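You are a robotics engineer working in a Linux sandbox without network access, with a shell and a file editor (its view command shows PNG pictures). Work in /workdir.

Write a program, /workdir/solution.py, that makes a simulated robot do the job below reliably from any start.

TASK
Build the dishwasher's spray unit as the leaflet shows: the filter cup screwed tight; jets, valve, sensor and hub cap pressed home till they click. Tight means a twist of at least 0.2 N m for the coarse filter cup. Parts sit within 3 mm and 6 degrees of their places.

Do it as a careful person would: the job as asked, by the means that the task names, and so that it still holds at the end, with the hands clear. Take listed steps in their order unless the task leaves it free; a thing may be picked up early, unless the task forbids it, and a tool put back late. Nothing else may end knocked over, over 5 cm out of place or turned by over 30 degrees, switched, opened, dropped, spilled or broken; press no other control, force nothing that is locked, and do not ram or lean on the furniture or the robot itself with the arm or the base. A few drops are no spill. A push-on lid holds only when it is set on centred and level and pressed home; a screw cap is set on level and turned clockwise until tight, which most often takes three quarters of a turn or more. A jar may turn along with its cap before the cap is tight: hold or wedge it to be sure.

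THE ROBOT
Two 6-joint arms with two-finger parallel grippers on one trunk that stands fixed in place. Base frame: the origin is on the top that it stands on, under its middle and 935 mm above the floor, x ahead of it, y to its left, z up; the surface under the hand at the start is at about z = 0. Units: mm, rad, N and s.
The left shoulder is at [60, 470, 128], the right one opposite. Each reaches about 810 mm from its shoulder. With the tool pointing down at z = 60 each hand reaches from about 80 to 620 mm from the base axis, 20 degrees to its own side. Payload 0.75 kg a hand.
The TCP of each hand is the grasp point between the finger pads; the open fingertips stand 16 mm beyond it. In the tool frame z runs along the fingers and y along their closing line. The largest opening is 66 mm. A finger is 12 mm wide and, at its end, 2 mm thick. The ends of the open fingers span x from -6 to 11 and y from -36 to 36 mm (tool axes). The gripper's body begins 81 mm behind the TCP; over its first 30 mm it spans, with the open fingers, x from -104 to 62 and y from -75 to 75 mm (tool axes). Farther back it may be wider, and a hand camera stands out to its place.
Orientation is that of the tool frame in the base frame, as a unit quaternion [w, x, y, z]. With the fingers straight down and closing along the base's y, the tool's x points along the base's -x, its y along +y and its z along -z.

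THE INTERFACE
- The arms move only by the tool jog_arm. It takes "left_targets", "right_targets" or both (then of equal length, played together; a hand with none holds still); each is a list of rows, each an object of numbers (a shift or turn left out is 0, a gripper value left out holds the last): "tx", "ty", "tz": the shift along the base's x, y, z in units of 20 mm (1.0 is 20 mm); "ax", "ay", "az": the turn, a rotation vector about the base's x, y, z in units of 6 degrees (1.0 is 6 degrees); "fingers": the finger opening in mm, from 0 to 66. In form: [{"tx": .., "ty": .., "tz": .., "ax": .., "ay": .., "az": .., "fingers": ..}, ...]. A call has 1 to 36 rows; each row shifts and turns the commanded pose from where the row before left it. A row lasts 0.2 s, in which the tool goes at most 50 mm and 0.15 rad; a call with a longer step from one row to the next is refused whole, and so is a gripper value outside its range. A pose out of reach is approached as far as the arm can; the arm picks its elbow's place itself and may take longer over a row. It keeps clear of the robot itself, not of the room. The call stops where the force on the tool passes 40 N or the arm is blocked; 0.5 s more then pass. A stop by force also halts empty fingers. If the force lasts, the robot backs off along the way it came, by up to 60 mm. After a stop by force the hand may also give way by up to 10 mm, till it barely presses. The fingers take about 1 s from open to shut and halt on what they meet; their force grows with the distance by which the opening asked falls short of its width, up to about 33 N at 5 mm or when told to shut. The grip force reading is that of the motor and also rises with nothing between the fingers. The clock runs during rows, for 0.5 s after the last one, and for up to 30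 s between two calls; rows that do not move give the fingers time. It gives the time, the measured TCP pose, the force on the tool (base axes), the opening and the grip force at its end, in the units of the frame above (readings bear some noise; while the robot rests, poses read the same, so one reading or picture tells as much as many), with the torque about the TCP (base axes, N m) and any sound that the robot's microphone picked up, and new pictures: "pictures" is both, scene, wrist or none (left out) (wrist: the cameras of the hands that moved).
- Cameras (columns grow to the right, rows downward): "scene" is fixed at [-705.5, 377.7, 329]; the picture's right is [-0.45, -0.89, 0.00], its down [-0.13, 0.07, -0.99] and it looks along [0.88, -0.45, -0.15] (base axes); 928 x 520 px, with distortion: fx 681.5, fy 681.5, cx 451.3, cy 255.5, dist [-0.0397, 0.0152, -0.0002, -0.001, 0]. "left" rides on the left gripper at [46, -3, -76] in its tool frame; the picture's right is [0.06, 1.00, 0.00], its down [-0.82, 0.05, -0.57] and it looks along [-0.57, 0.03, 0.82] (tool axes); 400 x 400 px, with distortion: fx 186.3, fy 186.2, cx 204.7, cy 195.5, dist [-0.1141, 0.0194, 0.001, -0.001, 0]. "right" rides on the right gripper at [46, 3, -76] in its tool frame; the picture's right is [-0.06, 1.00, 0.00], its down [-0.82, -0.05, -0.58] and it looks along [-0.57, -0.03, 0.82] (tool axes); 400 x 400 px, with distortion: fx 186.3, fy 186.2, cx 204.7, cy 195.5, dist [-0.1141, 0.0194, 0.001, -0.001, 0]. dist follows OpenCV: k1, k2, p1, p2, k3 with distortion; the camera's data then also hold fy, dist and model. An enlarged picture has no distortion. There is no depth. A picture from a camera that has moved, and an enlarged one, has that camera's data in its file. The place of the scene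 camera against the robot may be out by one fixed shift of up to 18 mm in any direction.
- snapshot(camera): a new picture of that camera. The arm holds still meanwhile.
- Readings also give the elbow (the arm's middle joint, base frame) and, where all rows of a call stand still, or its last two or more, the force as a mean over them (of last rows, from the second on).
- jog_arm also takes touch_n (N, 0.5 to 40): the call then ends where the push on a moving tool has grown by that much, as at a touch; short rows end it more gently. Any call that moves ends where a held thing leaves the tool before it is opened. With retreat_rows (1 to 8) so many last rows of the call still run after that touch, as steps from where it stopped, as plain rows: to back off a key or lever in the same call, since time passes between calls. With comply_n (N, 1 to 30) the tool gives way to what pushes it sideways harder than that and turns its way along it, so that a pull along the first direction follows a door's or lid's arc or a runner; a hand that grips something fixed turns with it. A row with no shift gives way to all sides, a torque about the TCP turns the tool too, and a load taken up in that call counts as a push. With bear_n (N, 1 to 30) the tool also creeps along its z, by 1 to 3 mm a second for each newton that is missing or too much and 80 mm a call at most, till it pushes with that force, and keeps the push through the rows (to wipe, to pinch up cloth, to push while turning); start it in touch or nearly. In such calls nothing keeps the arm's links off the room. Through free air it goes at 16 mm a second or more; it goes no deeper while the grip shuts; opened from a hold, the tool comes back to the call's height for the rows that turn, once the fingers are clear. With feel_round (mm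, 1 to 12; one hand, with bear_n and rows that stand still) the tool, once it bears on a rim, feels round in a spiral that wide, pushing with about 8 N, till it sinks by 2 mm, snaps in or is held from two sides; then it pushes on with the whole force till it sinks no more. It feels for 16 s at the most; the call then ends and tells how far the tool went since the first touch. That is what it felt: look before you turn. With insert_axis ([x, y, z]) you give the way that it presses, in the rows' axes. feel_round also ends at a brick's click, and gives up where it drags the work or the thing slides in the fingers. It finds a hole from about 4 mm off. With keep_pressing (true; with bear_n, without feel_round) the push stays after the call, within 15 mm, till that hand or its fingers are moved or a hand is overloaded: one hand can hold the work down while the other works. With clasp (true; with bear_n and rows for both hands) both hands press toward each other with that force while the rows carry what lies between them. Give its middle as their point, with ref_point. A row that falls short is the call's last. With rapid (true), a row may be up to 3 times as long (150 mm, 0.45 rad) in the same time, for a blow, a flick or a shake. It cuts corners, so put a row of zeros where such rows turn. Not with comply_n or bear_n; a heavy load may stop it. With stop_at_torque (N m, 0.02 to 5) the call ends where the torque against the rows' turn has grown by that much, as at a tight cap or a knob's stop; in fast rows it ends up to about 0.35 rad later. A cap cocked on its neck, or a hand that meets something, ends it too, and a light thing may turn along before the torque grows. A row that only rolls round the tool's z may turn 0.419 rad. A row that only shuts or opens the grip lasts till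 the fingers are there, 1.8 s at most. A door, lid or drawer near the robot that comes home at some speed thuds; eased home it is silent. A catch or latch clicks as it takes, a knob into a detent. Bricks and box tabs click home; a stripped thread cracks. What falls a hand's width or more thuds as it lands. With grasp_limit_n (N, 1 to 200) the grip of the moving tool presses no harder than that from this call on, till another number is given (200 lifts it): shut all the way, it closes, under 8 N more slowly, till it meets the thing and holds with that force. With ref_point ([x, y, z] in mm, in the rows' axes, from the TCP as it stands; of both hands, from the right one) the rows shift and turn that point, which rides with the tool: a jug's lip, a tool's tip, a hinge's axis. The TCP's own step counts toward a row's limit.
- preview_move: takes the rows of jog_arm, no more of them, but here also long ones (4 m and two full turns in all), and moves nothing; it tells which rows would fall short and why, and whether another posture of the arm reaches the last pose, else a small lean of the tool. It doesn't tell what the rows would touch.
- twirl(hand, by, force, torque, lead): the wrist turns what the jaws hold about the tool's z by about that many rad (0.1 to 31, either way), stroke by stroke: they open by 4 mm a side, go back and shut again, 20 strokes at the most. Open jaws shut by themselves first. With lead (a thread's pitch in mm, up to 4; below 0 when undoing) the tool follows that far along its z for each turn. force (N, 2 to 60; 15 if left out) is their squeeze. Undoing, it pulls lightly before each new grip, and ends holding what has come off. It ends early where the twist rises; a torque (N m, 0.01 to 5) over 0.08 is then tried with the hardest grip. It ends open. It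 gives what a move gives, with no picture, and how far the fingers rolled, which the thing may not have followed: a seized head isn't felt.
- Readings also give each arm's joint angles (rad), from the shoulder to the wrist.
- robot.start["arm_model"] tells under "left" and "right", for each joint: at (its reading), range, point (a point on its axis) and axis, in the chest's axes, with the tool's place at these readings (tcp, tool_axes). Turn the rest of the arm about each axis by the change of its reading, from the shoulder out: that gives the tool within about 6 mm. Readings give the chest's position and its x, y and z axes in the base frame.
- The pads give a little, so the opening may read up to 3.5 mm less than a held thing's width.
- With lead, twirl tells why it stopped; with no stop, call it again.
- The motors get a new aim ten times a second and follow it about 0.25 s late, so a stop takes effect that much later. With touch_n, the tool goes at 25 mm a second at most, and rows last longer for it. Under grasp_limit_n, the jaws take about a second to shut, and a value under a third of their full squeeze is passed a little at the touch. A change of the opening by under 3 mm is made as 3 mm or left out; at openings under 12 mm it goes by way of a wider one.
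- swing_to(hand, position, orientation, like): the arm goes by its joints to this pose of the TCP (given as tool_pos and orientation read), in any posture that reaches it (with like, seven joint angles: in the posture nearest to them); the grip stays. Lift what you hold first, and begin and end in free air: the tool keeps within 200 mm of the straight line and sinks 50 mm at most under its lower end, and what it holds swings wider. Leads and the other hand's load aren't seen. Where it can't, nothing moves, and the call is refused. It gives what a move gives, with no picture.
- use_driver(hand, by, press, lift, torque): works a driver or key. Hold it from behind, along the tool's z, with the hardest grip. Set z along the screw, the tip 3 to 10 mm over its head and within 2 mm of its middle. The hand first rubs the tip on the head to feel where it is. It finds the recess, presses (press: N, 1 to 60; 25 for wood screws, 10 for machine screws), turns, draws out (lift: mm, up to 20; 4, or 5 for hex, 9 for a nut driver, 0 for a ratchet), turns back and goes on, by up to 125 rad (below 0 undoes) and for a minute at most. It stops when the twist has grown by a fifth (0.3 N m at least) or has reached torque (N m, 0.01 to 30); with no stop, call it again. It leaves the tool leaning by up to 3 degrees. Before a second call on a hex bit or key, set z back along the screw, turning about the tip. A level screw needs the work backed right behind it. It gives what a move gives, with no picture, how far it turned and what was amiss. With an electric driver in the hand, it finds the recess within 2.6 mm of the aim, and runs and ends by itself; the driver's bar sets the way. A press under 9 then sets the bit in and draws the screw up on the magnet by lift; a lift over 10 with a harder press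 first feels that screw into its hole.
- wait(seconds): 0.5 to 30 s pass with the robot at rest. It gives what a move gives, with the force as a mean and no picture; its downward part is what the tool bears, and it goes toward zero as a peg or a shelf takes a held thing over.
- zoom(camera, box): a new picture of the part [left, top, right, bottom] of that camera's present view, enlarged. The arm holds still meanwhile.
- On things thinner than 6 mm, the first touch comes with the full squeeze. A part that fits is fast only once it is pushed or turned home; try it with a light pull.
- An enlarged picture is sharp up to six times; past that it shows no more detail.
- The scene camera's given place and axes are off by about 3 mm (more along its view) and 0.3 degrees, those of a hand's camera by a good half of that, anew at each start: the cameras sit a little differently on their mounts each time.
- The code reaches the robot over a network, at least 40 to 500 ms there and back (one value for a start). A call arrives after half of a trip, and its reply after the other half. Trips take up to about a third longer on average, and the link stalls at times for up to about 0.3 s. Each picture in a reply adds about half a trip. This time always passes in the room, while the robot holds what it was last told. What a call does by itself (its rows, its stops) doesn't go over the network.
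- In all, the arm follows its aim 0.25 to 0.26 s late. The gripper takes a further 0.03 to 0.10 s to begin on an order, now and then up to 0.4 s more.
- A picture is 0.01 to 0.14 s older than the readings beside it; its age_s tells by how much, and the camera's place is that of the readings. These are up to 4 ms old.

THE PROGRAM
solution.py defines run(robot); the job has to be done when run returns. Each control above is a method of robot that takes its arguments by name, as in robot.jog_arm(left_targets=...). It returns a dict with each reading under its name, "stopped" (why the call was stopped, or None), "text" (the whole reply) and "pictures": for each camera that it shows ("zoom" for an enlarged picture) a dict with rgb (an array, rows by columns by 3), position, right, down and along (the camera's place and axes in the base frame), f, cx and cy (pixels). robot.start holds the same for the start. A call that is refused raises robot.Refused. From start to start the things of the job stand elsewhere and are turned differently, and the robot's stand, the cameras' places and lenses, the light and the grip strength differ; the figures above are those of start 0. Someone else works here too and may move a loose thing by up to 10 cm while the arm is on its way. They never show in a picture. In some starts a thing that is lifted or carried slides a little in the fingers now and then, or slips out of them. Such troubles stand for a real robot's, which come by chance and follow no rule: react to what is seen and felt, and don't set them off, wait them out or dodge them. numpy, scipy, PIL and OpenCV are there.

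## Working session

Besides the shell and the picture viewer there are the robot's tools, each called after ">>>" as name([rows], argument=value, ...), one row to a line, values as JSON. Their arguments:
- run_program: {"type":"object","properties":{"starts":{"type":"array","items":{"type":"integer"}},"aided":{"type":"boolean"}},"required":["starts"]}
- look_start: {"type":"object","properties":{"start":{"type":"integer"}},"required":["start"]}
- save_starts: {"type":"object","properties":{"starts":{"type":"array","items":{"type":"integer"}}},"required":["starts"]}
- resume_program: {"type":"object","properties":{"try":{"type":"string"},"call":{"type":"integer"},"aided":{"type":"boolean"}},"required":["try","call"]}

Start 0 reads:
clock: 0.0
left_tool_pos: [340.1, 92.7, 234.1]
left_orientation: [-0.007, 0.004, 1.0, 0.009]
left_ft_force: [0.5, -0.1, 0.3]
left_moment: [0.0, 0.04, 0.03]
left_opening: 66.0
left_gripper_force: 0.1
left_joint angles: [0.932, 0.435, 0.0, 0.939, 0.002, 1.791, 0.923]
left_elbow: [168.0, 325.0, 375.0]
right_tool_pos: [352.6, -223.5, 235.7]
right_orientation: [-0.008, -0.003, 1.0, -0.006]
right_ft_force: [0.0, -0.6, -0.4]
right_moment: [-0.01, 0.04, 0.0]
right_opening: 66.0
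right_gripper_force: 0.0
right_joint angles: [0.7, 0.093, 0.0, 1.431, 0.0, 1.637, 0.695]
right_elbow: [127.1, -413.8, 420.8]
chest position: [0.0, 0.1, 128.0]
chest axes: [[1.0, 0.0, 0.0], [0.0, 1.0, 0.0], [0.0, 0.0, 1.0]]
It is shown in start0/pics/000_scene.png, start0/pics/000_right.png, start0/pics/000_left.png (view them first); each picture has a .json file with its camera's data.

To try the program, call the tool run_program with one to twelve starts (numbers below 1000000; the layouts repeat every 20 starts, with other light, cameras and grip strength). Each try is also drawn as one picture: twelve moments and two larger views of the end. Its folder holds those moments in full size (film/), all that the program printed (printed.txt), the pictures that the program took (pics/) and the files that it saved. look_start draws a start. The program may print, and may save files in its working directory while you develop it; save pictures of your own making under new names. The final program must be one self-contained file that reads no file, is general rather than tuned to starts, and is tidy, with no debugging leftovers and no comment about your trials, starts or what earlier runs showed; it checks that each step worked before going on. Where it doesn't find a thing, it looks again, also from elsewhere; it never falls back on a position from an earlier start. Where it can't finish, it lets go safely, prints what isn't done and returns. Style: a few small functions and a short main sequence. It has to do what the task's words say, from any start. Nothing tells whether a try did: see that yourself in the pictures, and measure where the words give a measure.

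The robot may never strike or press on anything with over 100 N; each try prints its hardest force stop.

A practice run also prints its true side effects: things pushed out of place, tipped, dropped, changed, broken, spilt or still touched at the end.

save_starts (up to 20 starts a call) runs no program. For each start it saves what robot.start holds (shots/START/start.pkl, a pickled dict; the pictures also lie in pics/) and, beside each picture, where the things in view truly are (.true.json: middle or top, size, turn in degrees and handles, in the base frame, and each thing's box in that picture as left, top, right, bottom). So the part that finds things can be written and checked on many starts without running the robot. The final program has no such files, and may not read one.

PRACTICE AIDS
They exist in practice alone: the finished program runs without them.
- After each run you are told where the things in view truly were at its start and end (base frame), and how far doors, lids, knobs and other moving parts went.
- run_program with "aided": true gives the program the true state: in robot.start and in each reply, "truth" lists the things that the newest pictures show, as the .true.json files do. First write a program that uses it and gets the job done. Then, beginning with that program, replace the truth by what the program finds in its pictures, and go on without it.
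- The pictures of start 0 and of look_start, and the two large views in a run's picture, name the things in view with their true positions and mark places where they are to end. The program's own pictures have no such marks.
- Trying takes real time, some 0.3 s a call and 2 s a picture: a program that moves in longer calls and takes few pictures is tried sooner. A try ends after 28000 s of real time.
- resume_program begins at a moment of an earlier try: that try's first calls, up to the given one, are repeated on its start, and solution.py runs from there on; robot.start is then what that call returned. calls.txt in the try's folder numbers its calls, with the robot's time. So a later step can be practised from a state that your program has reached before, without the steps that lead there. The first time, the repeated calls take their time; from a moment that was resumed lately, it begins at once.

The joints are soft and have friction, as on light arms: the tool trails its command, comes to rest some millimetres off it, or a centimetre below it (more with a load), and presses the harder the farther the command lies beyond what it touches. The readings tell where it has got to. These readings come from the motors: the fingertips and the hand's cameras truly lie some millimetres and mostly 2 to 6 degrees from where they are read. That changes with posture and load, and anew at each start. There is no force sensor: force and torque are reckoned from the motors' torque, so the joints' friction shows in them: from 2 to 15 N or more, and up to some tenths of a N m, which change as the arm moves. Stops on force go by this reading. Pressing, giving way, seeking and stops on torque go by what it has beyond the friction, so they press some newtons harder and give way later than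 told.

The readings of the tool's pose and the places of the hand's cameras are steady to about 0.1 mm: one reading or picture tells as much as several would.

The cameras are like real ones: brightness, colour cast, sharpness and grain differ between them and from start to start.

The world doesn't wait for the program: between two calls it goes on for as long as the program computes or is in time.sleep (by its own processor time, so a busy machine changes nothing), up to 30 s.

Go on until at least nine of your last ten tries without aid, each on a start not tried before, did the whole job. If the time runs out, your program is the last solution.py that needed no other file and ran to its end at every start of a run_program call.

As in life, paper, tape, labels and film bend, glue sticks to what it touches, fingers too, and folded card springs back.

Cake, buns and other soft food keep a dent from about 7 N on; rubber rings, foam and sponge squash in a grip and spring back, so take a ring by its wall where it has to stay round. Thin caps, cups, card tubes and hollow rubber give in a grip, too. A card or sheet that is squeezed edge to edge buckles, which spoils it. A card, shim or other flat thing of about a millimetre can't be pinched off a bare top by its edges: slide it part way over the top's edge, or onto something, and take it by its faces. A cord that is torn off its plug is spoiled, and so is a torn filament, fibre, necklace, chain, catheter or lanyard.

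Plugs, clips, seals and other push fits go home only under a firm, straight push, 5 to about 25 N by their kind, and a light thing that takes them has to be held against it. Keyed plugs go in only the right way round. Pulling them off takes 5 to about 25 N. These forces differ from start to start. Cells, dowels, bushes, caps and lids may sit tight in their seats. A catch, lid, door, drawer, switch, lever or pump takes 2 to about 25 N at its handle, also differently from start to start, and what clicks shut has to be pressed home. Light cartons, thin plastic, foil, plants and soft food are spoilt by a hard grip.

```bash
cd /workdir; ls -laR . | head -50; cat start0/pics/*.json; nproc; free -g
```

```text
.:
total 16
drwxr-xr-x  4 agent agent 4096 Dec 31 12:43 .
drwxr-xr-x 22 root  root  4096 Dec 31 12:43 ..
drwxr-xr-x  2 agent agent 4096 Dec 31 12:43 pics
drwxr-xr-x  3 agent agent 4096 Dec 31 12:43 start0

./pics:
total 8
drwxr-xr-x 2 agent agent 4096 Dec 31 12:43 .
drwxr-xr-x 4 agent agent 4096 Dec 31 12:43 ..

./start0:
total 12
drwxr-xr-x 3 agent agent 4096 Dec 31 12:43 .
drwxr-xr-x 4 agent agent 4096 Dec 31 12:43 ..
drwxr-xr-x 2 agent agent 4096 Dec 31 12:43 pics

./start0/pics:
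total 1264
drwxr-xr-x 2 agent agent   4096 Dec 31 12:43 .
drwxr-xr-x 3 agent agent   4096 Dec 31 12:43 ..
-rw-r--r-- 1 agent agent    271 Jan  1  1970 000_left.json
-rw-r--r-- 1 agent agent 256711 Jan  1  1970 000_left.png
-rw-r--r-- 1 agent agent    274 Jan  1  1970 000_right.json
-rw-r--r-- 1 agent agent 272806 Jan  1  1970 000_right.png
-rw-r--r-- 1 agent agent    275 Jan  1  1970 000_scene.json
-rw-r--r-- 1 agent agent 740441 Jan  1  1970 000_scene.png
{"position": [295.3, 89.1, 311.5], "right": [-0.0526, 0.9985, 0.0183], "down": [0.8253, 0.0332, 0.5638], "along": [0.5623, 0.0448, -0.8258], "f": 186.3, "cx": 204.7, "cy": 195.5, "fy": 186.2, "dist": [-0.1141, 0.0194, 0.001, -0.001, 0], "model": "radial", "age_s": 0.047}{"position": [308.0, -219.5, 312.7], "right": [0.0545, 0.9984, -0.0133], "down": [0.8257, -0.0376, 0.563], "along": [0.5616, -0.0417, -0.8264], "f": 186.3, "cx": 204.7, "cy": 195.5, "fy": 186.2, "dist": [-0.1141, 0.0194, 0.001, -0.001, 0], "model": "radial", "age_s": 0.044}{"position": [-705.5, 377.7, 329.0], "right": [-0.4507, -0.8927, 0.0], "down": [-0.1311, 0.0662, -0.9892], "along": [0.883, -0.4458, -0.1469], "f": 681.5, "cx": 451.3, "cy": 255.5, "fy": 681.5, "dist": [-0.0397, 0.0152, -0.0002, -0.001, 0], "model": "radial", "age_s": 0.049}2
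               total        used        free      shared  buff/cache   available
Mem:               3           0           3           0           0           3
Swap:              0           0           0
```

View /workdir/start0/pics/000_scene.png

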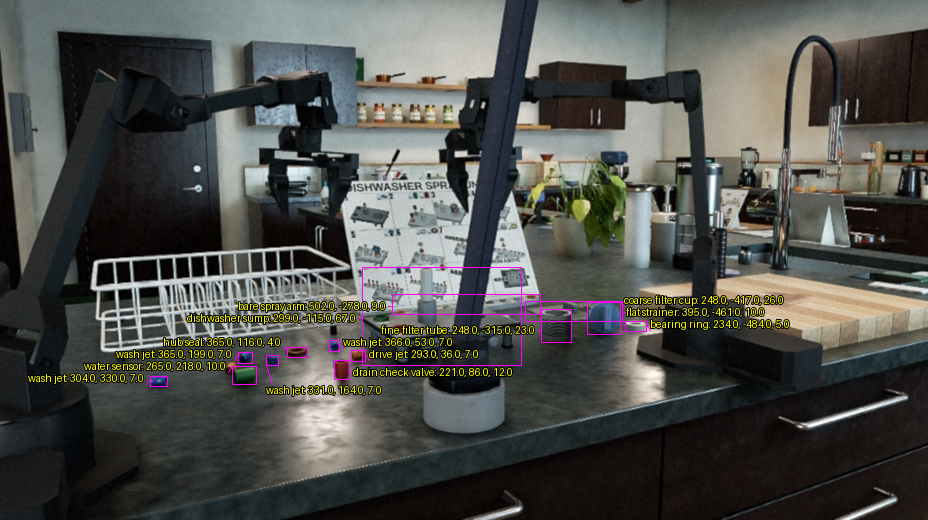

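View /workdir/start0/pics/000_right.png

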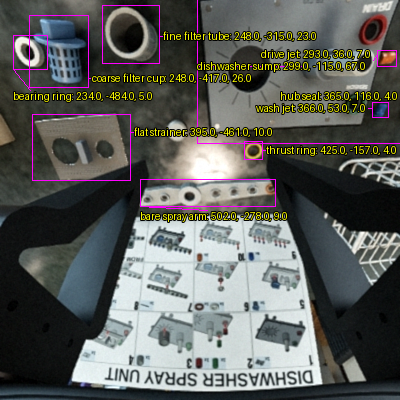

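View /workdir/start0/pics/000_left.png

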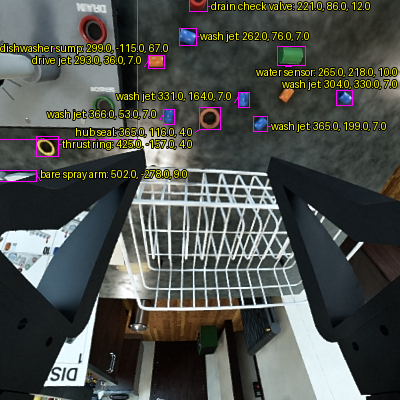

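>>> save_starts(starts=[0,1,2,3,4,5,6,7,8,9,10,11,12,13,14,15,16,17,18,19])

```text
shots/0: start.pkl, pics/000_scene.true.json, pics/000_right.true.json, pics/000_left.true.json
shots/1: start.pkl, pics/000_scene.true.json, pics/000_right.true.json, pics/000_left.true.json
shots/2: start.pkl, pics/000_scene.true.json, pics/000_right.true.json, pics/000_left.true.json
shots/3: start.pkl, pics/000_scene.true.json, pics/000_right.true.json, pics/000_left.true.json
shots/4: start.pkl, pics/000_scene.true.json, pics/000_right.true.json, pics/000_left.true.json
shots/5: start.pkl, pics/000_scene.true.json, pics/000_right.true.json, pics/000_left.true.json
shots/6: start.pkl, pics/000_scene.true.json, pics/000_right.true.json, pics/000_left.true.json
shots/7: start.pkl, pics/000_scene.true.json, pics/000_right.true.json, pics/000_left.true.json
shots/8: start.pkl, pics/000_scene.true.json, pics/000_right.true.json, pics/000_left.true.json
shots/9: start.pkl, pics/000_scene.true.json, pics/000_right.true.json, pics/000_left.true.json
shots/10: start.pkl, pics/000_scene.true.json, pics/000_right.true.json, pics/000_left.true.json
shots/11: start.pkl, pics/000_scene.true.json, pics/000_right.true.json, pics/000_left.true.json
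shots/12: start.pkl, pics/000_scene.true.json, pics/000_right.true.json, pics/000_left.true.json
shots/13: start.pkl, pics/000_scene.true.json, pics/000_right.true.json, pics/000_left.true.json
shots/14: start.pkl, pics/000_scene.true.json, pics/000_right.true.json, pics/000_left.true.json
shots/15: start.pkl, pics/000_scene.true.json, pics/000_right.true.json, pics/000_left.true.json
shots/16: start.pkl, pics/000_scene.true.json, pics/000_right.true.json, pics/000_left.true.json
shots/17: start.pkl, pics/000_scene.true.json, pics/000_right.true.json, pics/000_left.true.json
shots/18: start.pkl, pics/000_scene.true.json, pics/000_right.true.json, pics/000_left.true.json
shots/19: start.pkl, pics/000_scene.true.json, pics/000_right.true.json, pics/000_left.true.json
```

```bash
cd /workdir; cat > solution.py <<'E'
def run(robot):
    print(robot.start['text'])
    print(robot.start['arm_model'])
    print([m for m in dir(robot) if not m.startswith('_')])
    r=robot.zoom(camera='right', box=[70,170,330,400])
    print(r['text']); print({k:(v if k!='rgb' else v.shape) for k,v in r['pictures']['zoom'].items()})
    for box in ([200,300,320,380],[90,300,210,380],[195,250,310,320],[100,250,215,320],[190,205,300,270],[115,205,215,270]):
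        r=robot.zoom(camera='right', box=box)
        print(r['text']); print({k:(v if k!='rgb' else v.shape) for k,v in r['pictures']['zoom'].items()})
    r=robot.zoom(camera='scene', box=[330,170,560,370])
    r=robot.zoom(camera='right', box=[0,0,200,200])
    r=robot.zoom(camera='right', box=[180,0,400,220])
    r=robot.zoom(camera='left', box=[0,0,200,200])
    r=robot.zoom(camera='left', box=[170,0,370,200])
E
python3 -c "import sys; print(sys.version); import cv2, scipy, numpy; print(cv2.__version__, scipy.__version__, numpy.__version__)"; pip list 2>/dev/null
```

```text
3.13.15 (main, Aug  5 2026, 12:25:43) [GCC 15.3.0]
4.12.0 1.16.1 2.3.5
```

>>> run_program(starts=[0], aided=true)

```text
start 0: the program ran to its end; ended at 3 s after 12 calls; force stops 0; side effects: none; picture: runs/002_start0/film.png
truly, at the start (base frame, mm): dishwasher sump middle [299.0, -115.0, 67.0], turned -90.0 degrees; fine filter tube middle [248.0, -315.0, 23.0], turned -54.0 degrees; flat strainer middle [395.0, -461.0, 10.0], turned -94.0 degrees; hub seal middle [365.0, 116.0, 4.0], turned 113.0 degrees; bearing ring middle [234.0, -484.0, 5.0], turned -91.0 degrees; bare spray arm middle [502.0, -278.0, 9.0], turned -89.0 degrees; thrust ring middle [425.0, -157.0, 4.0], turned -156.0 degrees; drain check valve middle [221.0, 86.0, 12.0], turned -88.0 degrees; water sensor middle [265.0, 218.0, 10.0], turned 98.0 degrees; coarse filter cup middle [248.0, -417.0, 26.0], turned -49.0 degrees; wash jet middle [304.0, 330.0, 7.0], turned 71.0 degrees; wash jet middle [366.0, 53.0, 7.0], turned -7.0 degrees; drive jet middle [293.0, 36.0, 7.0], turned -87.0 degrees; wash jet middle [365.0, 199.0, 7.0], turned -37.0 degrees; wash jet middle [262.0, 76.0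, 7.0], turned -105.0 degrees; wash jet middle [331.0, 164.0, 7.0], turned 7.0 degrees
truly, at the end (base frame, mm): dishwasher sump middle [299.0, -115.0, 67.0], turned -90.0 degrees; fine filter tube middle [248.0, -315.0, 23.0], turned -54.0 degrees; flat strainer middle [395.0, -461.0, 10.0], turned -94.0 degrees; hub seal middle [365.0, 116.0, 4.0], turned 113.0 degrees; bearing ring middle [234.0, -484.0, 5.0], turned -91.0 degrees; bare spray arm middle [502.0, -278.0, 9.0], turned -89.0 degrees; thrust ring middle [425.0, -157.0, 4.0], turned -156.0 degrees; drain check valve middle [221.0, 86.0, 12.0], turned -88.0 degrees; water sensor middle [265.0, 218.0, 10.0], turned 98.0 degrees; coarse filter cup middle [248.0, -417.0, 26.0], turned -49.0 degrees; wash jet middle [304.0, 330.0, 7.0], turned 71.0 degrees; wash jet middle [366.0, 53.0, 7.0], turned -7.0 degrees; drive jet middle [293.0, 36.0, 7.0], turned -87.0 degrees; wash jet middle [365.0, 199.0, 7.0], turned -37.0 degrees; wash jet middle [262.0, 76.0, 7.0], turned -105.0 degrees; wash jet middle [331.0, 164.0, 7.0], turned 7.0 degrees
 'axis': [[0.0, 0.0, 1.0], [-0.6436, 0.7654, 0.0], [0.0, 0.0, 0.0], [-0.6436, 0.7654, 0.0], [0.7645, 0.6429, 0.047], [-0.6436, 0.7653, 0.0007], [-0.0157, -0.0122, -0.9998]], 'slides': [False, False, False, False, False, False, False], 'tcp': [352.8, -223.6, 107.7], 'tool_axes': [[-0.9999, -0.0045, 0.0149], [-0.0047, 0.9999, -0.0121], [-0.0149, -0.0122, -0.9998]]}}
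['Refused', 'start']
1.29 times; it has an f, cx and cy of its own
{'position': array([ 308. , -219.5,  312.7]), 'right': array([ 0.0545,  0.9984, -0.0133]), 'down': array([ 0.8257, -0.0376,  0.563 ]), 'along': array([ 0.5616, -0.0417, -0.8264]), 'f': 241.0, 'cx': 206.3, 'cy': 80.6, 'age_s': 0.044, 'rgb': (400, 400, 3)}
2.86 times; it has an f, cx and cy of its own
{'position': array([ 308. , -219.5,  312.7]), 'right': array([ 0.0545,  0.9984, -0.0133]), 'down': array([ 0.8257, -0.0376,  0.563 ]), 'along': array([ 0.5616, -0.0417, -0.8264]), 'f': 531.9, 'cx': 14.1, 'cy': -262.0, 'age_s': 0.034, 'rgb': (400, 400, 3)}
2.87 times; it has an f, cx and cy of its own
{'position': array([ 308. , -219.5,  312.7]), 'right': array([ 0.0545,  0.9984, -0.0133]), 'down': array([ 0.8257, -0.0376,  0.563 ]), 'along': array([ 0.5616, -0.0417, -0.8264]), 'f': 535.2, 'cx': 382.2, 'cy': -263.4, 'age_s': 0.031, 'rgb': (400, 400, 3)}
3.18 times; it has an f, cx and cy of its own
{'position': array([ 308. , -219.5,  312.7]), 'right': array([ 0.0545,  0.9984, -0.0133]), 'down': array([ 0.8257, -0.0376,  0.563 ]), 'along': array([ 0.5616, -0.0417, -0.8263]), 'f': 591.9, 'cx': 32.2, 'cy': -104.3, 'age_s': 0.041, 'rgb': (400, 400, 3)}
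3.19 times; it has an f, cx and cy of its own
{'position': array([ 308. , -219.5,  312.7]), 'right': array([ 0.0545,  0.9984, -0.0133]), 'down': array([ 0.8256, -0.0376,  0.563 ]), 'along': array([ 0.5616, -0.0417, -0.8263]), 'f': 595.2, 'cx': 364.9, 'cy': -105.2, 'age_s': 0.027, 'rgb': (400, 400, 3)}
3.47 times; it has an f, cx and cy of its own
{'position': array([ 308. , -219.5,  312.7]), 'right': array([ 0.0545,  0.9984, -0.0133]), 'down': array([ 0.8256, -0.0376,  0.563 ]), 'along': array([ 0.5616, -0.0417, -0.8263]), 'f': 646.7, 'cx': 51.7, 'cy': 47.4, 'age_s': 0.047, 'rgb': (400, 400, 3)}
3.84 times; it has an f, cx and cy of its own
{'position': array([ 308. , -219.5,  312.7]), 'right': array([ 0.0545,  0.9984, -0.0133]), 'down': array([ 0.8256, -0.0376,  0.5631]), 'along': array([ 0.5617, -0.0417, -0.8263]), 'f': 715.2, 'cx': 359.4, 'cy': 32.2, 'age_s': 0.047, 'rgb': (400, 400, 3)}
```

```bash
cd /workdir; ls -R runs/002_start0; cat runs/002_start0/printed.txt | head -40; cat runs/002_start0/calls.txt; cat shots/0/pics/000_scene.true.json; echo; cat shots/0/pics/000_left.true.json
```

```text
runs/002_start0:
calls.txt
film
film.png
pics
printed.txt
solution.py

runs/002_start0/film:
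00_0s.png
01_0s.png
02_0s.png
03_0s.png
04_0s.png
05_0s.png
06_3s.png
07_3s.png
08_3s.png
09_3s.png
10_3s.png
11_3s.png

runs/002_start0/pics:
000_left.json
000_left.png
000_right.json
000_right.png
000_scene.json
000_scene.png
001_zoom.json
001_zoom.png
002_zoom.json
002_zoom.png
003_zoom.json
003_zoom.png
004_zoom.json
004_zoom.png
005_zoom.json
005_zoom.png
006_zoom.json
006_zoom.png
007_zoom.json
007_zoom.png
008_zoom.json
008_zoom.png
009_zoom.json
009_zoom.png
010_zoom.json
010_zoom.png
011_zoom.json
011_zoom.png
012_zoom.json
012_zoom.png
clock: 0.0
left_tool_pos: [340.1, 92.7, 234.1]
left_orientation: [-0.007, 0.004, 1.0, 0.009]
left_ft_force: [0.5, -0.1, 0.3]
left_moment: [0.0, 0.04, 0.03]
left_opening: 66.0
left_gripper_force: 0.1
left_joint angles: [0.932, 0.435, 0.0, 0.939, 0.002, 1.791, 0.923]
left_elbow: [168.0, 325.0, 375.0]
right_tool_pos: [352.6, -223.5, 235.7]
right_orientation: [-0.008, -0.003, 1.0, -0.006]
right_ft_force: [0.0, -0.6, -0.4]
right_moment: [-0.01, 0.04, 0.0]
right_opening: 66.0
right_gripper_force: 0.0
right_joint angles: [0.7, 0.093, 0.0, 1.431, 0.0, 1.637, 0.695]
right_elbow: [127.1, -413.8, 420.8]
chest position: [0.0, 0.1, 128.0]
chest axes: [[1.0, 0.0, 0.0], [0.0, 1.0, 0.0], [0.0, 0.0, 1.0]]
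{'left': {'at': [0.93201, 0.43476, 0.0, 0.93899, 0.0014, 1.79088, 0.92415], 'range': [[-3.05433, 3.05433], [-1.81514, 1.22173], [0.0, 0.0], [0.03491, 3.10669], [-3.05433, 3.05433], [-1.8326, 2.19911], [-3.05433, 3.05433]], 'point': [[60.0, 470.0, -48.0], [60.0, 470.0, 0.0], [60.0, 470.0, 0.0], [167.5, 325.2, 247.0], [284.5, 167.7, 286.2], [342.9, 89.0, 305.8], [341.4, 90.9, 201.1]], 'axis': [[0.0, 0.0, -1.0], [0.8028, 0.5962, 0.0], [0.0, 0.0, 0.0], [0.8028, 0.5962, 0.0], [-0.5847, 0.7873, -0.1958], [0.803, 0.596, -0.0013], [0.0148, -0.0177, 0.9997]], 'slides': [False, False, False, False, False, False, False], 'tcp': [340.1, 92.6, 106.1], 'tool_axes': [[-0.9999, 0.0073, 0.0141], [0.0075, 0.9998, 0.0176], [-0.014, 0.0177, -0.9997]]}, 'right': {'at': [0.69918, 0.09233, 0.0, 1.43134, 0.0007, 1.63764, 0.69377], 'range': [[-3.05433, 3.05433], [-1.81514, 1.22173], [0.0, 0.0], [0.03491, 3.10669], [-3.05433, 3.05433], [-1.8326, 2.19911], [-3.05433, 3.05433]], 'point': [[60.0, -470.0, -48.0], [60.0, -470.0, 0.0], [60.0, -470.0, 0.0], [126.5, -414.0, 293.3], [279.4, -285.5, 302.7], [355.9, -221.2, 307.4], [354.3, -222.5, 202.7]], 'axis': [[0.0, 0.0, 1.0], [-0.6436, 0.7654, 0.0], [0.0, 0.0, 0.0], [-0.6436, 0.7654, 0.0], [0.7645, 0.6429, 0.047], [-0.6436, 0.7653, 0.0007], [-0.0157, -0.0122, -0.9998]], 'slides': [False, False, False, False, False, False, False], 'tcp': [352.8, -223.6, 107.7], 'tool_axes': [[-0.9999, -0.0045, 0.0149], [-0.0047, 0.9999, -0.0121], [-0.0149, -0.0122, -0.9998]]}}
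['Refused', 'start']
1.29 times; it has an f, cx and cy of its own
{'position': array([ 308. , -219.5,  312.7]), 'right': array([ 0.0545,  0.9984, -0.0133]), 'down': array([ 0.8257, -0.0376,  0.563 ]), 'along': array([ 0.5616, -0.0417, -0.8264]), 'f': 241.0, 'cx': 206.3, 'cy': 80.6, 'age_s': 0.044, 'rgb': (400, 400, 3)}
2.86 times; it has an f, cx and cy of its own
{'position': array([ 308. , -219.5,  312.7]), 'right': array([ 0.0545,  0.9984, -0.0133]), 'down': array([ 0.8257, -0.0376,  0.563 ]), 'along': array([ 0.5616, -0.0417, -0.8264]), 'f': 531.9, 'cx': 14.1, 'cy': -262.0, 'age_s': 0.034, 'rgb': (400, 400, 3)}
2.87 times; it has an f, cx and cy of its own
{'position': array([ 308. , -219.5,  312.7]), 'right': array([ 0.0545,  0.9984, -0.0133]), 'down': array([ 0.8257, -0.0376,  0.563 ]), 'along': array([ 0.5616, -0.0417, -0.8264]), 'f': 535.2, 'cx': 382.2, 'cy': -263.4, 'age_s': 0.031, 'rgb': (400, 400, 3)}
3.18 times; it has an f, cx and cy of its own
{'position': array([ 308. , -219.5,  312.7]), 'right': array([ 0.0545,  0.9984, -0.0133]), 'down': array([ 0.8257, -0.0376,  0.563 ]), 'along': array([ 0.5616, -0.0417, -0.8263]), 'f': 591.9, 'cx': 32.2, 'cy': -104.3, 'age_s': 0.041, 'rgb': (400, 400, 3)}
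3.19 times; it has an f, cx and cy of its own
{'position': array([ 308. , -219.5,  312.7]), 'right': array([ 0.0545,  0.9984, -0.0133]), 'down': array([ 0.8256, -0.0376,  0.563 ]), 'along': array([ 0.5616, -0.0417, -0.8263]), 'f': 595.2, 'cx': 364.9, 'cy': -105.2, 'age_s': 0.027, 'rgb': (400, 400, 3)}
3.47 times; it has an f, cx and cy of its own
{'position': array([ 308. , -219.5,  312.7]), 'right': array([ 0.0545,  0.9984, -0.0133]), 'down': array([ 0.8256, -0.0376,  0.563 ]), 'along': array([ 0.5616, -0.0417, -0.8263]), 'f': 646.7, 'cx': 51.7, 'cy': 47.4, 'age_s': 0.047, 'rgb': (400, 400, 3)}
3.84 times; it has an f, cx and cy of its own
{'position': array([ 308. , -219.5,  312.7]), 'right': array([ 0.0545,  0.9984, -0.0133]), 'down': array([ 0.8256, -0.0376,  0.5631]), 'along': array([ 0.5617, -0.0417, -0.8263]), 'f': 715.2, 'cx': 359.4, 'cy': 32.2, 'age_s': 0.047, 'rgb': (400, 400, 3)}
1 0.1 s zoom
2 0.3 s zoom
3 0.5 s zoom
4 0.7 s zoom
5 0.9 s zoom
6 1.2 s zoom
7 1.4 s zoom
8 1.6 s zoom
9 1.9 s zoom
10 2.1 s zoom
11 2.3 s zoom
12 2.5 s zoom
{"time_s": 0.0, "things": [{"name": "dishwasher sump", "centre": [299.0, -115.0, 67.0], "size": [220.0, 157.0, 135.0], "yaw": -90.0, "tilt": 0, "foot_top_z": [0.0, 135.0], "box": [362, 267, 521, 365]}, {"name": "fine filter tube", "centre": [248.0, -315.0, 23.0], "size": [52.0, 52.0, 47.0], "yaw": -54.0, "tilt": 0, "foot_top_z": [0.0, 47.0], "box": [541, 309, 571, 342]}, {"name": "flat strainer", "centre": [395.0, -461.0, 10.0], "size": [158.0, 118.0, 21.0], "yaw": -94.0, "tilt": 0, "foot_top_z": [0.0, 21.0], "box": [525, 301, 622, 321]}, {"name": "hub seal", "centre": [365.0, 116.0, 4.0], "size": [32.0, 30.0, 8.0], "yaw": 113.0, "tilt": 0, "foot_top_z": [0.0, 8.0], "box": [287, 347, 307, 357]}, {"name": "bearing ring", "centre":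 [234.0, -484.0, 5.0], "size": [36.0, 34.0, 10.0], "yaw": -91.0, "tilt": 0, "foot_top_z": [0.0, 10.0], "box": [625, 321, 646, 331]}, {"name": "bare spray arm", "centre": [502.0, -278.0, 9.0], "size": [340.0, 44.0, 18.0], "yaw": -89.0, "tilt": 0, "foot_top_z": [0.0, 18.0], "box": [392, 294, 540, 314]}, {"name": "thrust ring", "centre": [425.0, -157.0, 4.0], "size": [30.0, 29.0, 8.0], "yaw": -156.0, "tilt": 0, "foot_top_z": [0.0, 8.0]}, {"name": "drain check valve", "centre": [221.0, 86.0, 12.0], "size": [20.0, 20.0, 24.0], "yaw": -88.0, "tilt": 0, "foot_top_z": [0.0, 24.0], "box": [334, 360, 349, 379]}, {"name": "water sensor", "centre": [265.0, 218.0, 10.0], "size": [20.0, 20.0, 28.0], "yaw": 98.0, "tilt": 90, "foot_top_z": [0.0, 20.0], "box": [232, 366, 256, 384]}, {"name": "coarse filter cup", "centre": [248.0, -417.0, 26.0], "size": [58.0, 58.0, 70.0], "yaw": -49.0, "tilt": 78, "foot_top_z": [-13.0, 64.0], "box": [587, 302, 620, 334]}, {"name": "wash jet", "centre": [304.0, 330.0, 7.0], "size": [14.0, 14.0, 19.0], "yaw": 71.0, "tilt": 90, "foot_top_z": [0.0, 14.0], "box": [150, 376, 167, 386]}, {"name": "wash jet", "centre": [366.0, 53.0, 7.0], "size": [14.0, 14.0, 19.0], "yaw": -7.0, "tilt": 90, "foot_top_z": [0.0, 14.0], "box": [329, 340, 339, 351]}, {"name": "drive jet", "centre": [293.0, 36.0, 7.0], "size": [14.0, 14.0, 19.0], "yaw": -87.0, "tilt": 90, "foot_top_z": [0.0, 14.0], "box": [351, 350, 365, 361]}, {"name": "wash jet", "centre": [365.0, 199.0, 7.0], "size": [14.0, 14.0, 19.0], "yaw": -37.0, "tilt": 90, "foot_top_z": [0.0, 14.0], "box": [238, 352, 252, 363]}, {"name": "wash jet", "centre": [262.0, 76.0, 7.0], "size": [14.0, 14.0, 19.0], "yaw": -105.0, "tilt": 90, "foot_top_z": [0.0, 14.0]}, {"name": "wash jet", "centre": [331.0, 164.0, 7.0], "size": [14.0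, 14.0, 19.0], "yaw": 7.0, "tilt": 90, "foot_top_z": [0.0, 14.0], "box": [266, 355, 278, 365]}]}
{"time_s": 0.0, "things": [{"name": "dishwasher sump", "centre": [299.0, -115.0, 67.0], "size": [220.0, 157.0, 135.0], "yaw": -90.0, "tilt": 0, "foot_top_z": [0.0, 135.0], "box": [-7, -14, 137, 139]}, {"name": "fine filter tube", "centre": [248.0, -315.0, 23.0], "size": [52.0, 52.0, 47.0], "yaw": -54.0, "tilt": 0, "foot_top_z": [0.0, 47.0]}, {"name": "flat strainer", "centre": [395.0, -461.0, 10.0], "size": [158.0, 118.0, 21.0], "yaw": -94.0, "tilt": 0, "foot_top_z": [0.0, 21.0]}, {"name": "hub seal", "centre": [365.0, 116.0, 4.0], "size": [32.0, 30.0, 8.0], "yaw": 113.0, "tilt": 0, "foot_top_z": [0.0, 8.0], "box": [199, 107, 220, 129]}, {"name": "bearing ring", "centre": [234.0, -484.0, 5.0], "size": [36.0, 34.0, 10.0], "yaw": -91.0, "tilt": 0, "foot_top_z": [0.0, 10.0]}, {"name": "bare spray arm", "centre": [502.0, -278.0, 9.0], "size": [340.0, 44.0, 18.0], "yaw": -89.0, "tilt": 0, "foot_top_z": [0.0, 18.0], "box": [-8, 170, 36, 181]}, {"name": "thrust ring", "centre": [425.0, -157.0, 4.0], "size": [30.0, 29.0, 8.0], "yaw": -156.0, "tilt": 0, "foot_top_z": [0.0, 8.0], "box": [36, 136, 58, 156]}, {"name": "drain check valve", "centre": [221.0, 86.0, 12.0], "size": [20.0, 20.0, 24.0], "yaw": -88.0, "tilt": 0, "foot_top_z": [0.0, 24.0], "box": [189, -16, 207, 11]}, {"name": "water sensor", "centre": [265.0, 218.0, 10.0], "size": [20.0, 20.0, 28.0], "yaw": 98.0, "tilt": 90, "foot_top_z": [0.0, 20.0], "box": [277, 46, 305, 65]}, {"name": "coarse filter cup", "centre": [248.0, -417.0, 26.0], "size": [58.0, 58.0, 70.0], "yaw": -49.0, "tilt": 78, "foot_top_z": [-13.0, 64.0]}, {"name": "wash jet", "centre": [304.0, 330.0, 7.0], "size": [14.0, 14.0, 19.0], "yaw": 71.0, "tilt": 90, "foot_top_z":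 [0.0, 14.0], "box": [336, 90, 352, 105]}, {"name": "wash jet", "centre": [366.0, 53.0, 7.0], "size": [14.0, 14.0, 19.0], "yaw": -7.0, "tilt": 90, "foot_top_z": [0.0, 14.0], "box": [163, 109, 174, 124]}, {"name": "drive jet", "centre": [293.0, 36.0, 7.0], "size": [14.0, 14.0, 19.0], "yaw": -87.0, "tilt": 90, "foot_top_z": [0.0, 14.0], "box": [148, 55, 164, 68]}, {"name": "wash jet", "centre": [365.0, 199.0, 7.0], "size": [14.0, 14.0, 19.0], "yaw": -37.0, "tilt": 90, "foot_top_z": [0.0, 14.0], "box": [253, 116, 267, 131]}, {"name": "wash jet", "centre": [262.0, 76.0, 7.0], "size": [14.0, 14.0, 19.0], "yaw": -105.0, "tilt": 90, "foot_top_z": [0.0, 14.0], "box": [179, 28, 196, 45]}, {"name": "wash jet", "centre": [331.0, 164.0, 7.0], "size": [14.0, 14.0, 19.0], "yaw": 7.0, "tilt": 90, "foot_top_z": [0.0, 14.0], "box": [238, 92, 249, 107]}]}
```

View /workdir/runs/002_start0/film.png

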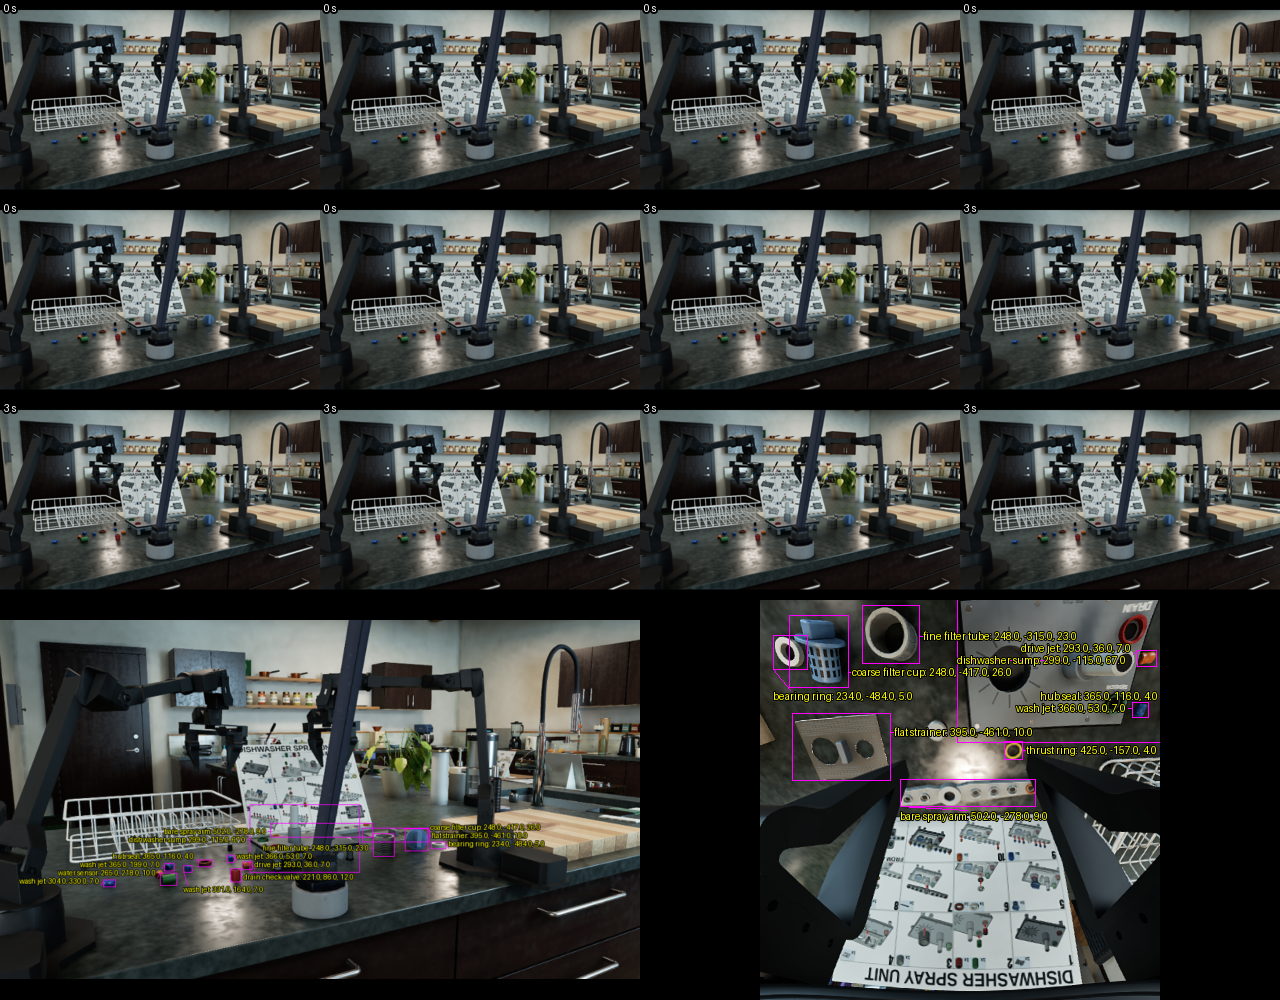

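```bash
cd /workdir; mkdir -p tools tmp; cat > tools/mont.py <<'E'
import sys, cv2, numpy as np
def mont(ims, cols, scale=1.0, rot=False, labels=None):
    out=[]
    for i,im in enumerate(ims):
        name=None
        if isinstance(im,str):
            name=im.split('/')[-1][:-4]; im=cv2.imread(im)
        if rot: im=cv2.rotate(im,cv2.ROTATE_180)
        if scale!=1: im=cv2.resize(im,None,fx=scale,fy=scale,interpolation=cv2.INTER_CUBIC if scale>1 else cv2.INTER_AREA)
        im=im.copy()
        if labels: name=labels[i]
        if name:
            cv2.putText(im,name,(3,12),0,0.4,(0,0,0),3); cv2.putText(im,name,(3,12),0,0.4,(0,255,255),1)
        out.append(im)
    h=max(i.shape[0] for i in out); w=max(i.shape[1] for i in out)
    rows=(len(out)+cols-1)//cols
    M=np.zeros((rows*h,cols*w,3),np.uint8)
    for k,im in enumerate(out):
        r,c=divmod(k,cols); M[r*h:r*h+im.shape[0],c*w:c*w+im.shape[1]]=im
    return M
if __name__=='__main__':
    o,cols,scale,rot=sys.argv[1:5]
    cv2.imwrite(o,mont(sys.argv[5:],int(cols),float(scale),rot=='1'))
E
P=runs/002_start0/pics; python3 tools/mont.py tmp/a.png 2 1.5 1 $P/00{2,3,4,5,6,7}_zoom.png;  python3 tools/mont.py tmp/b.png 2 1.5 1 $P/0{11,10,12,09}_zoom.png
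```

```text
(no output)
```

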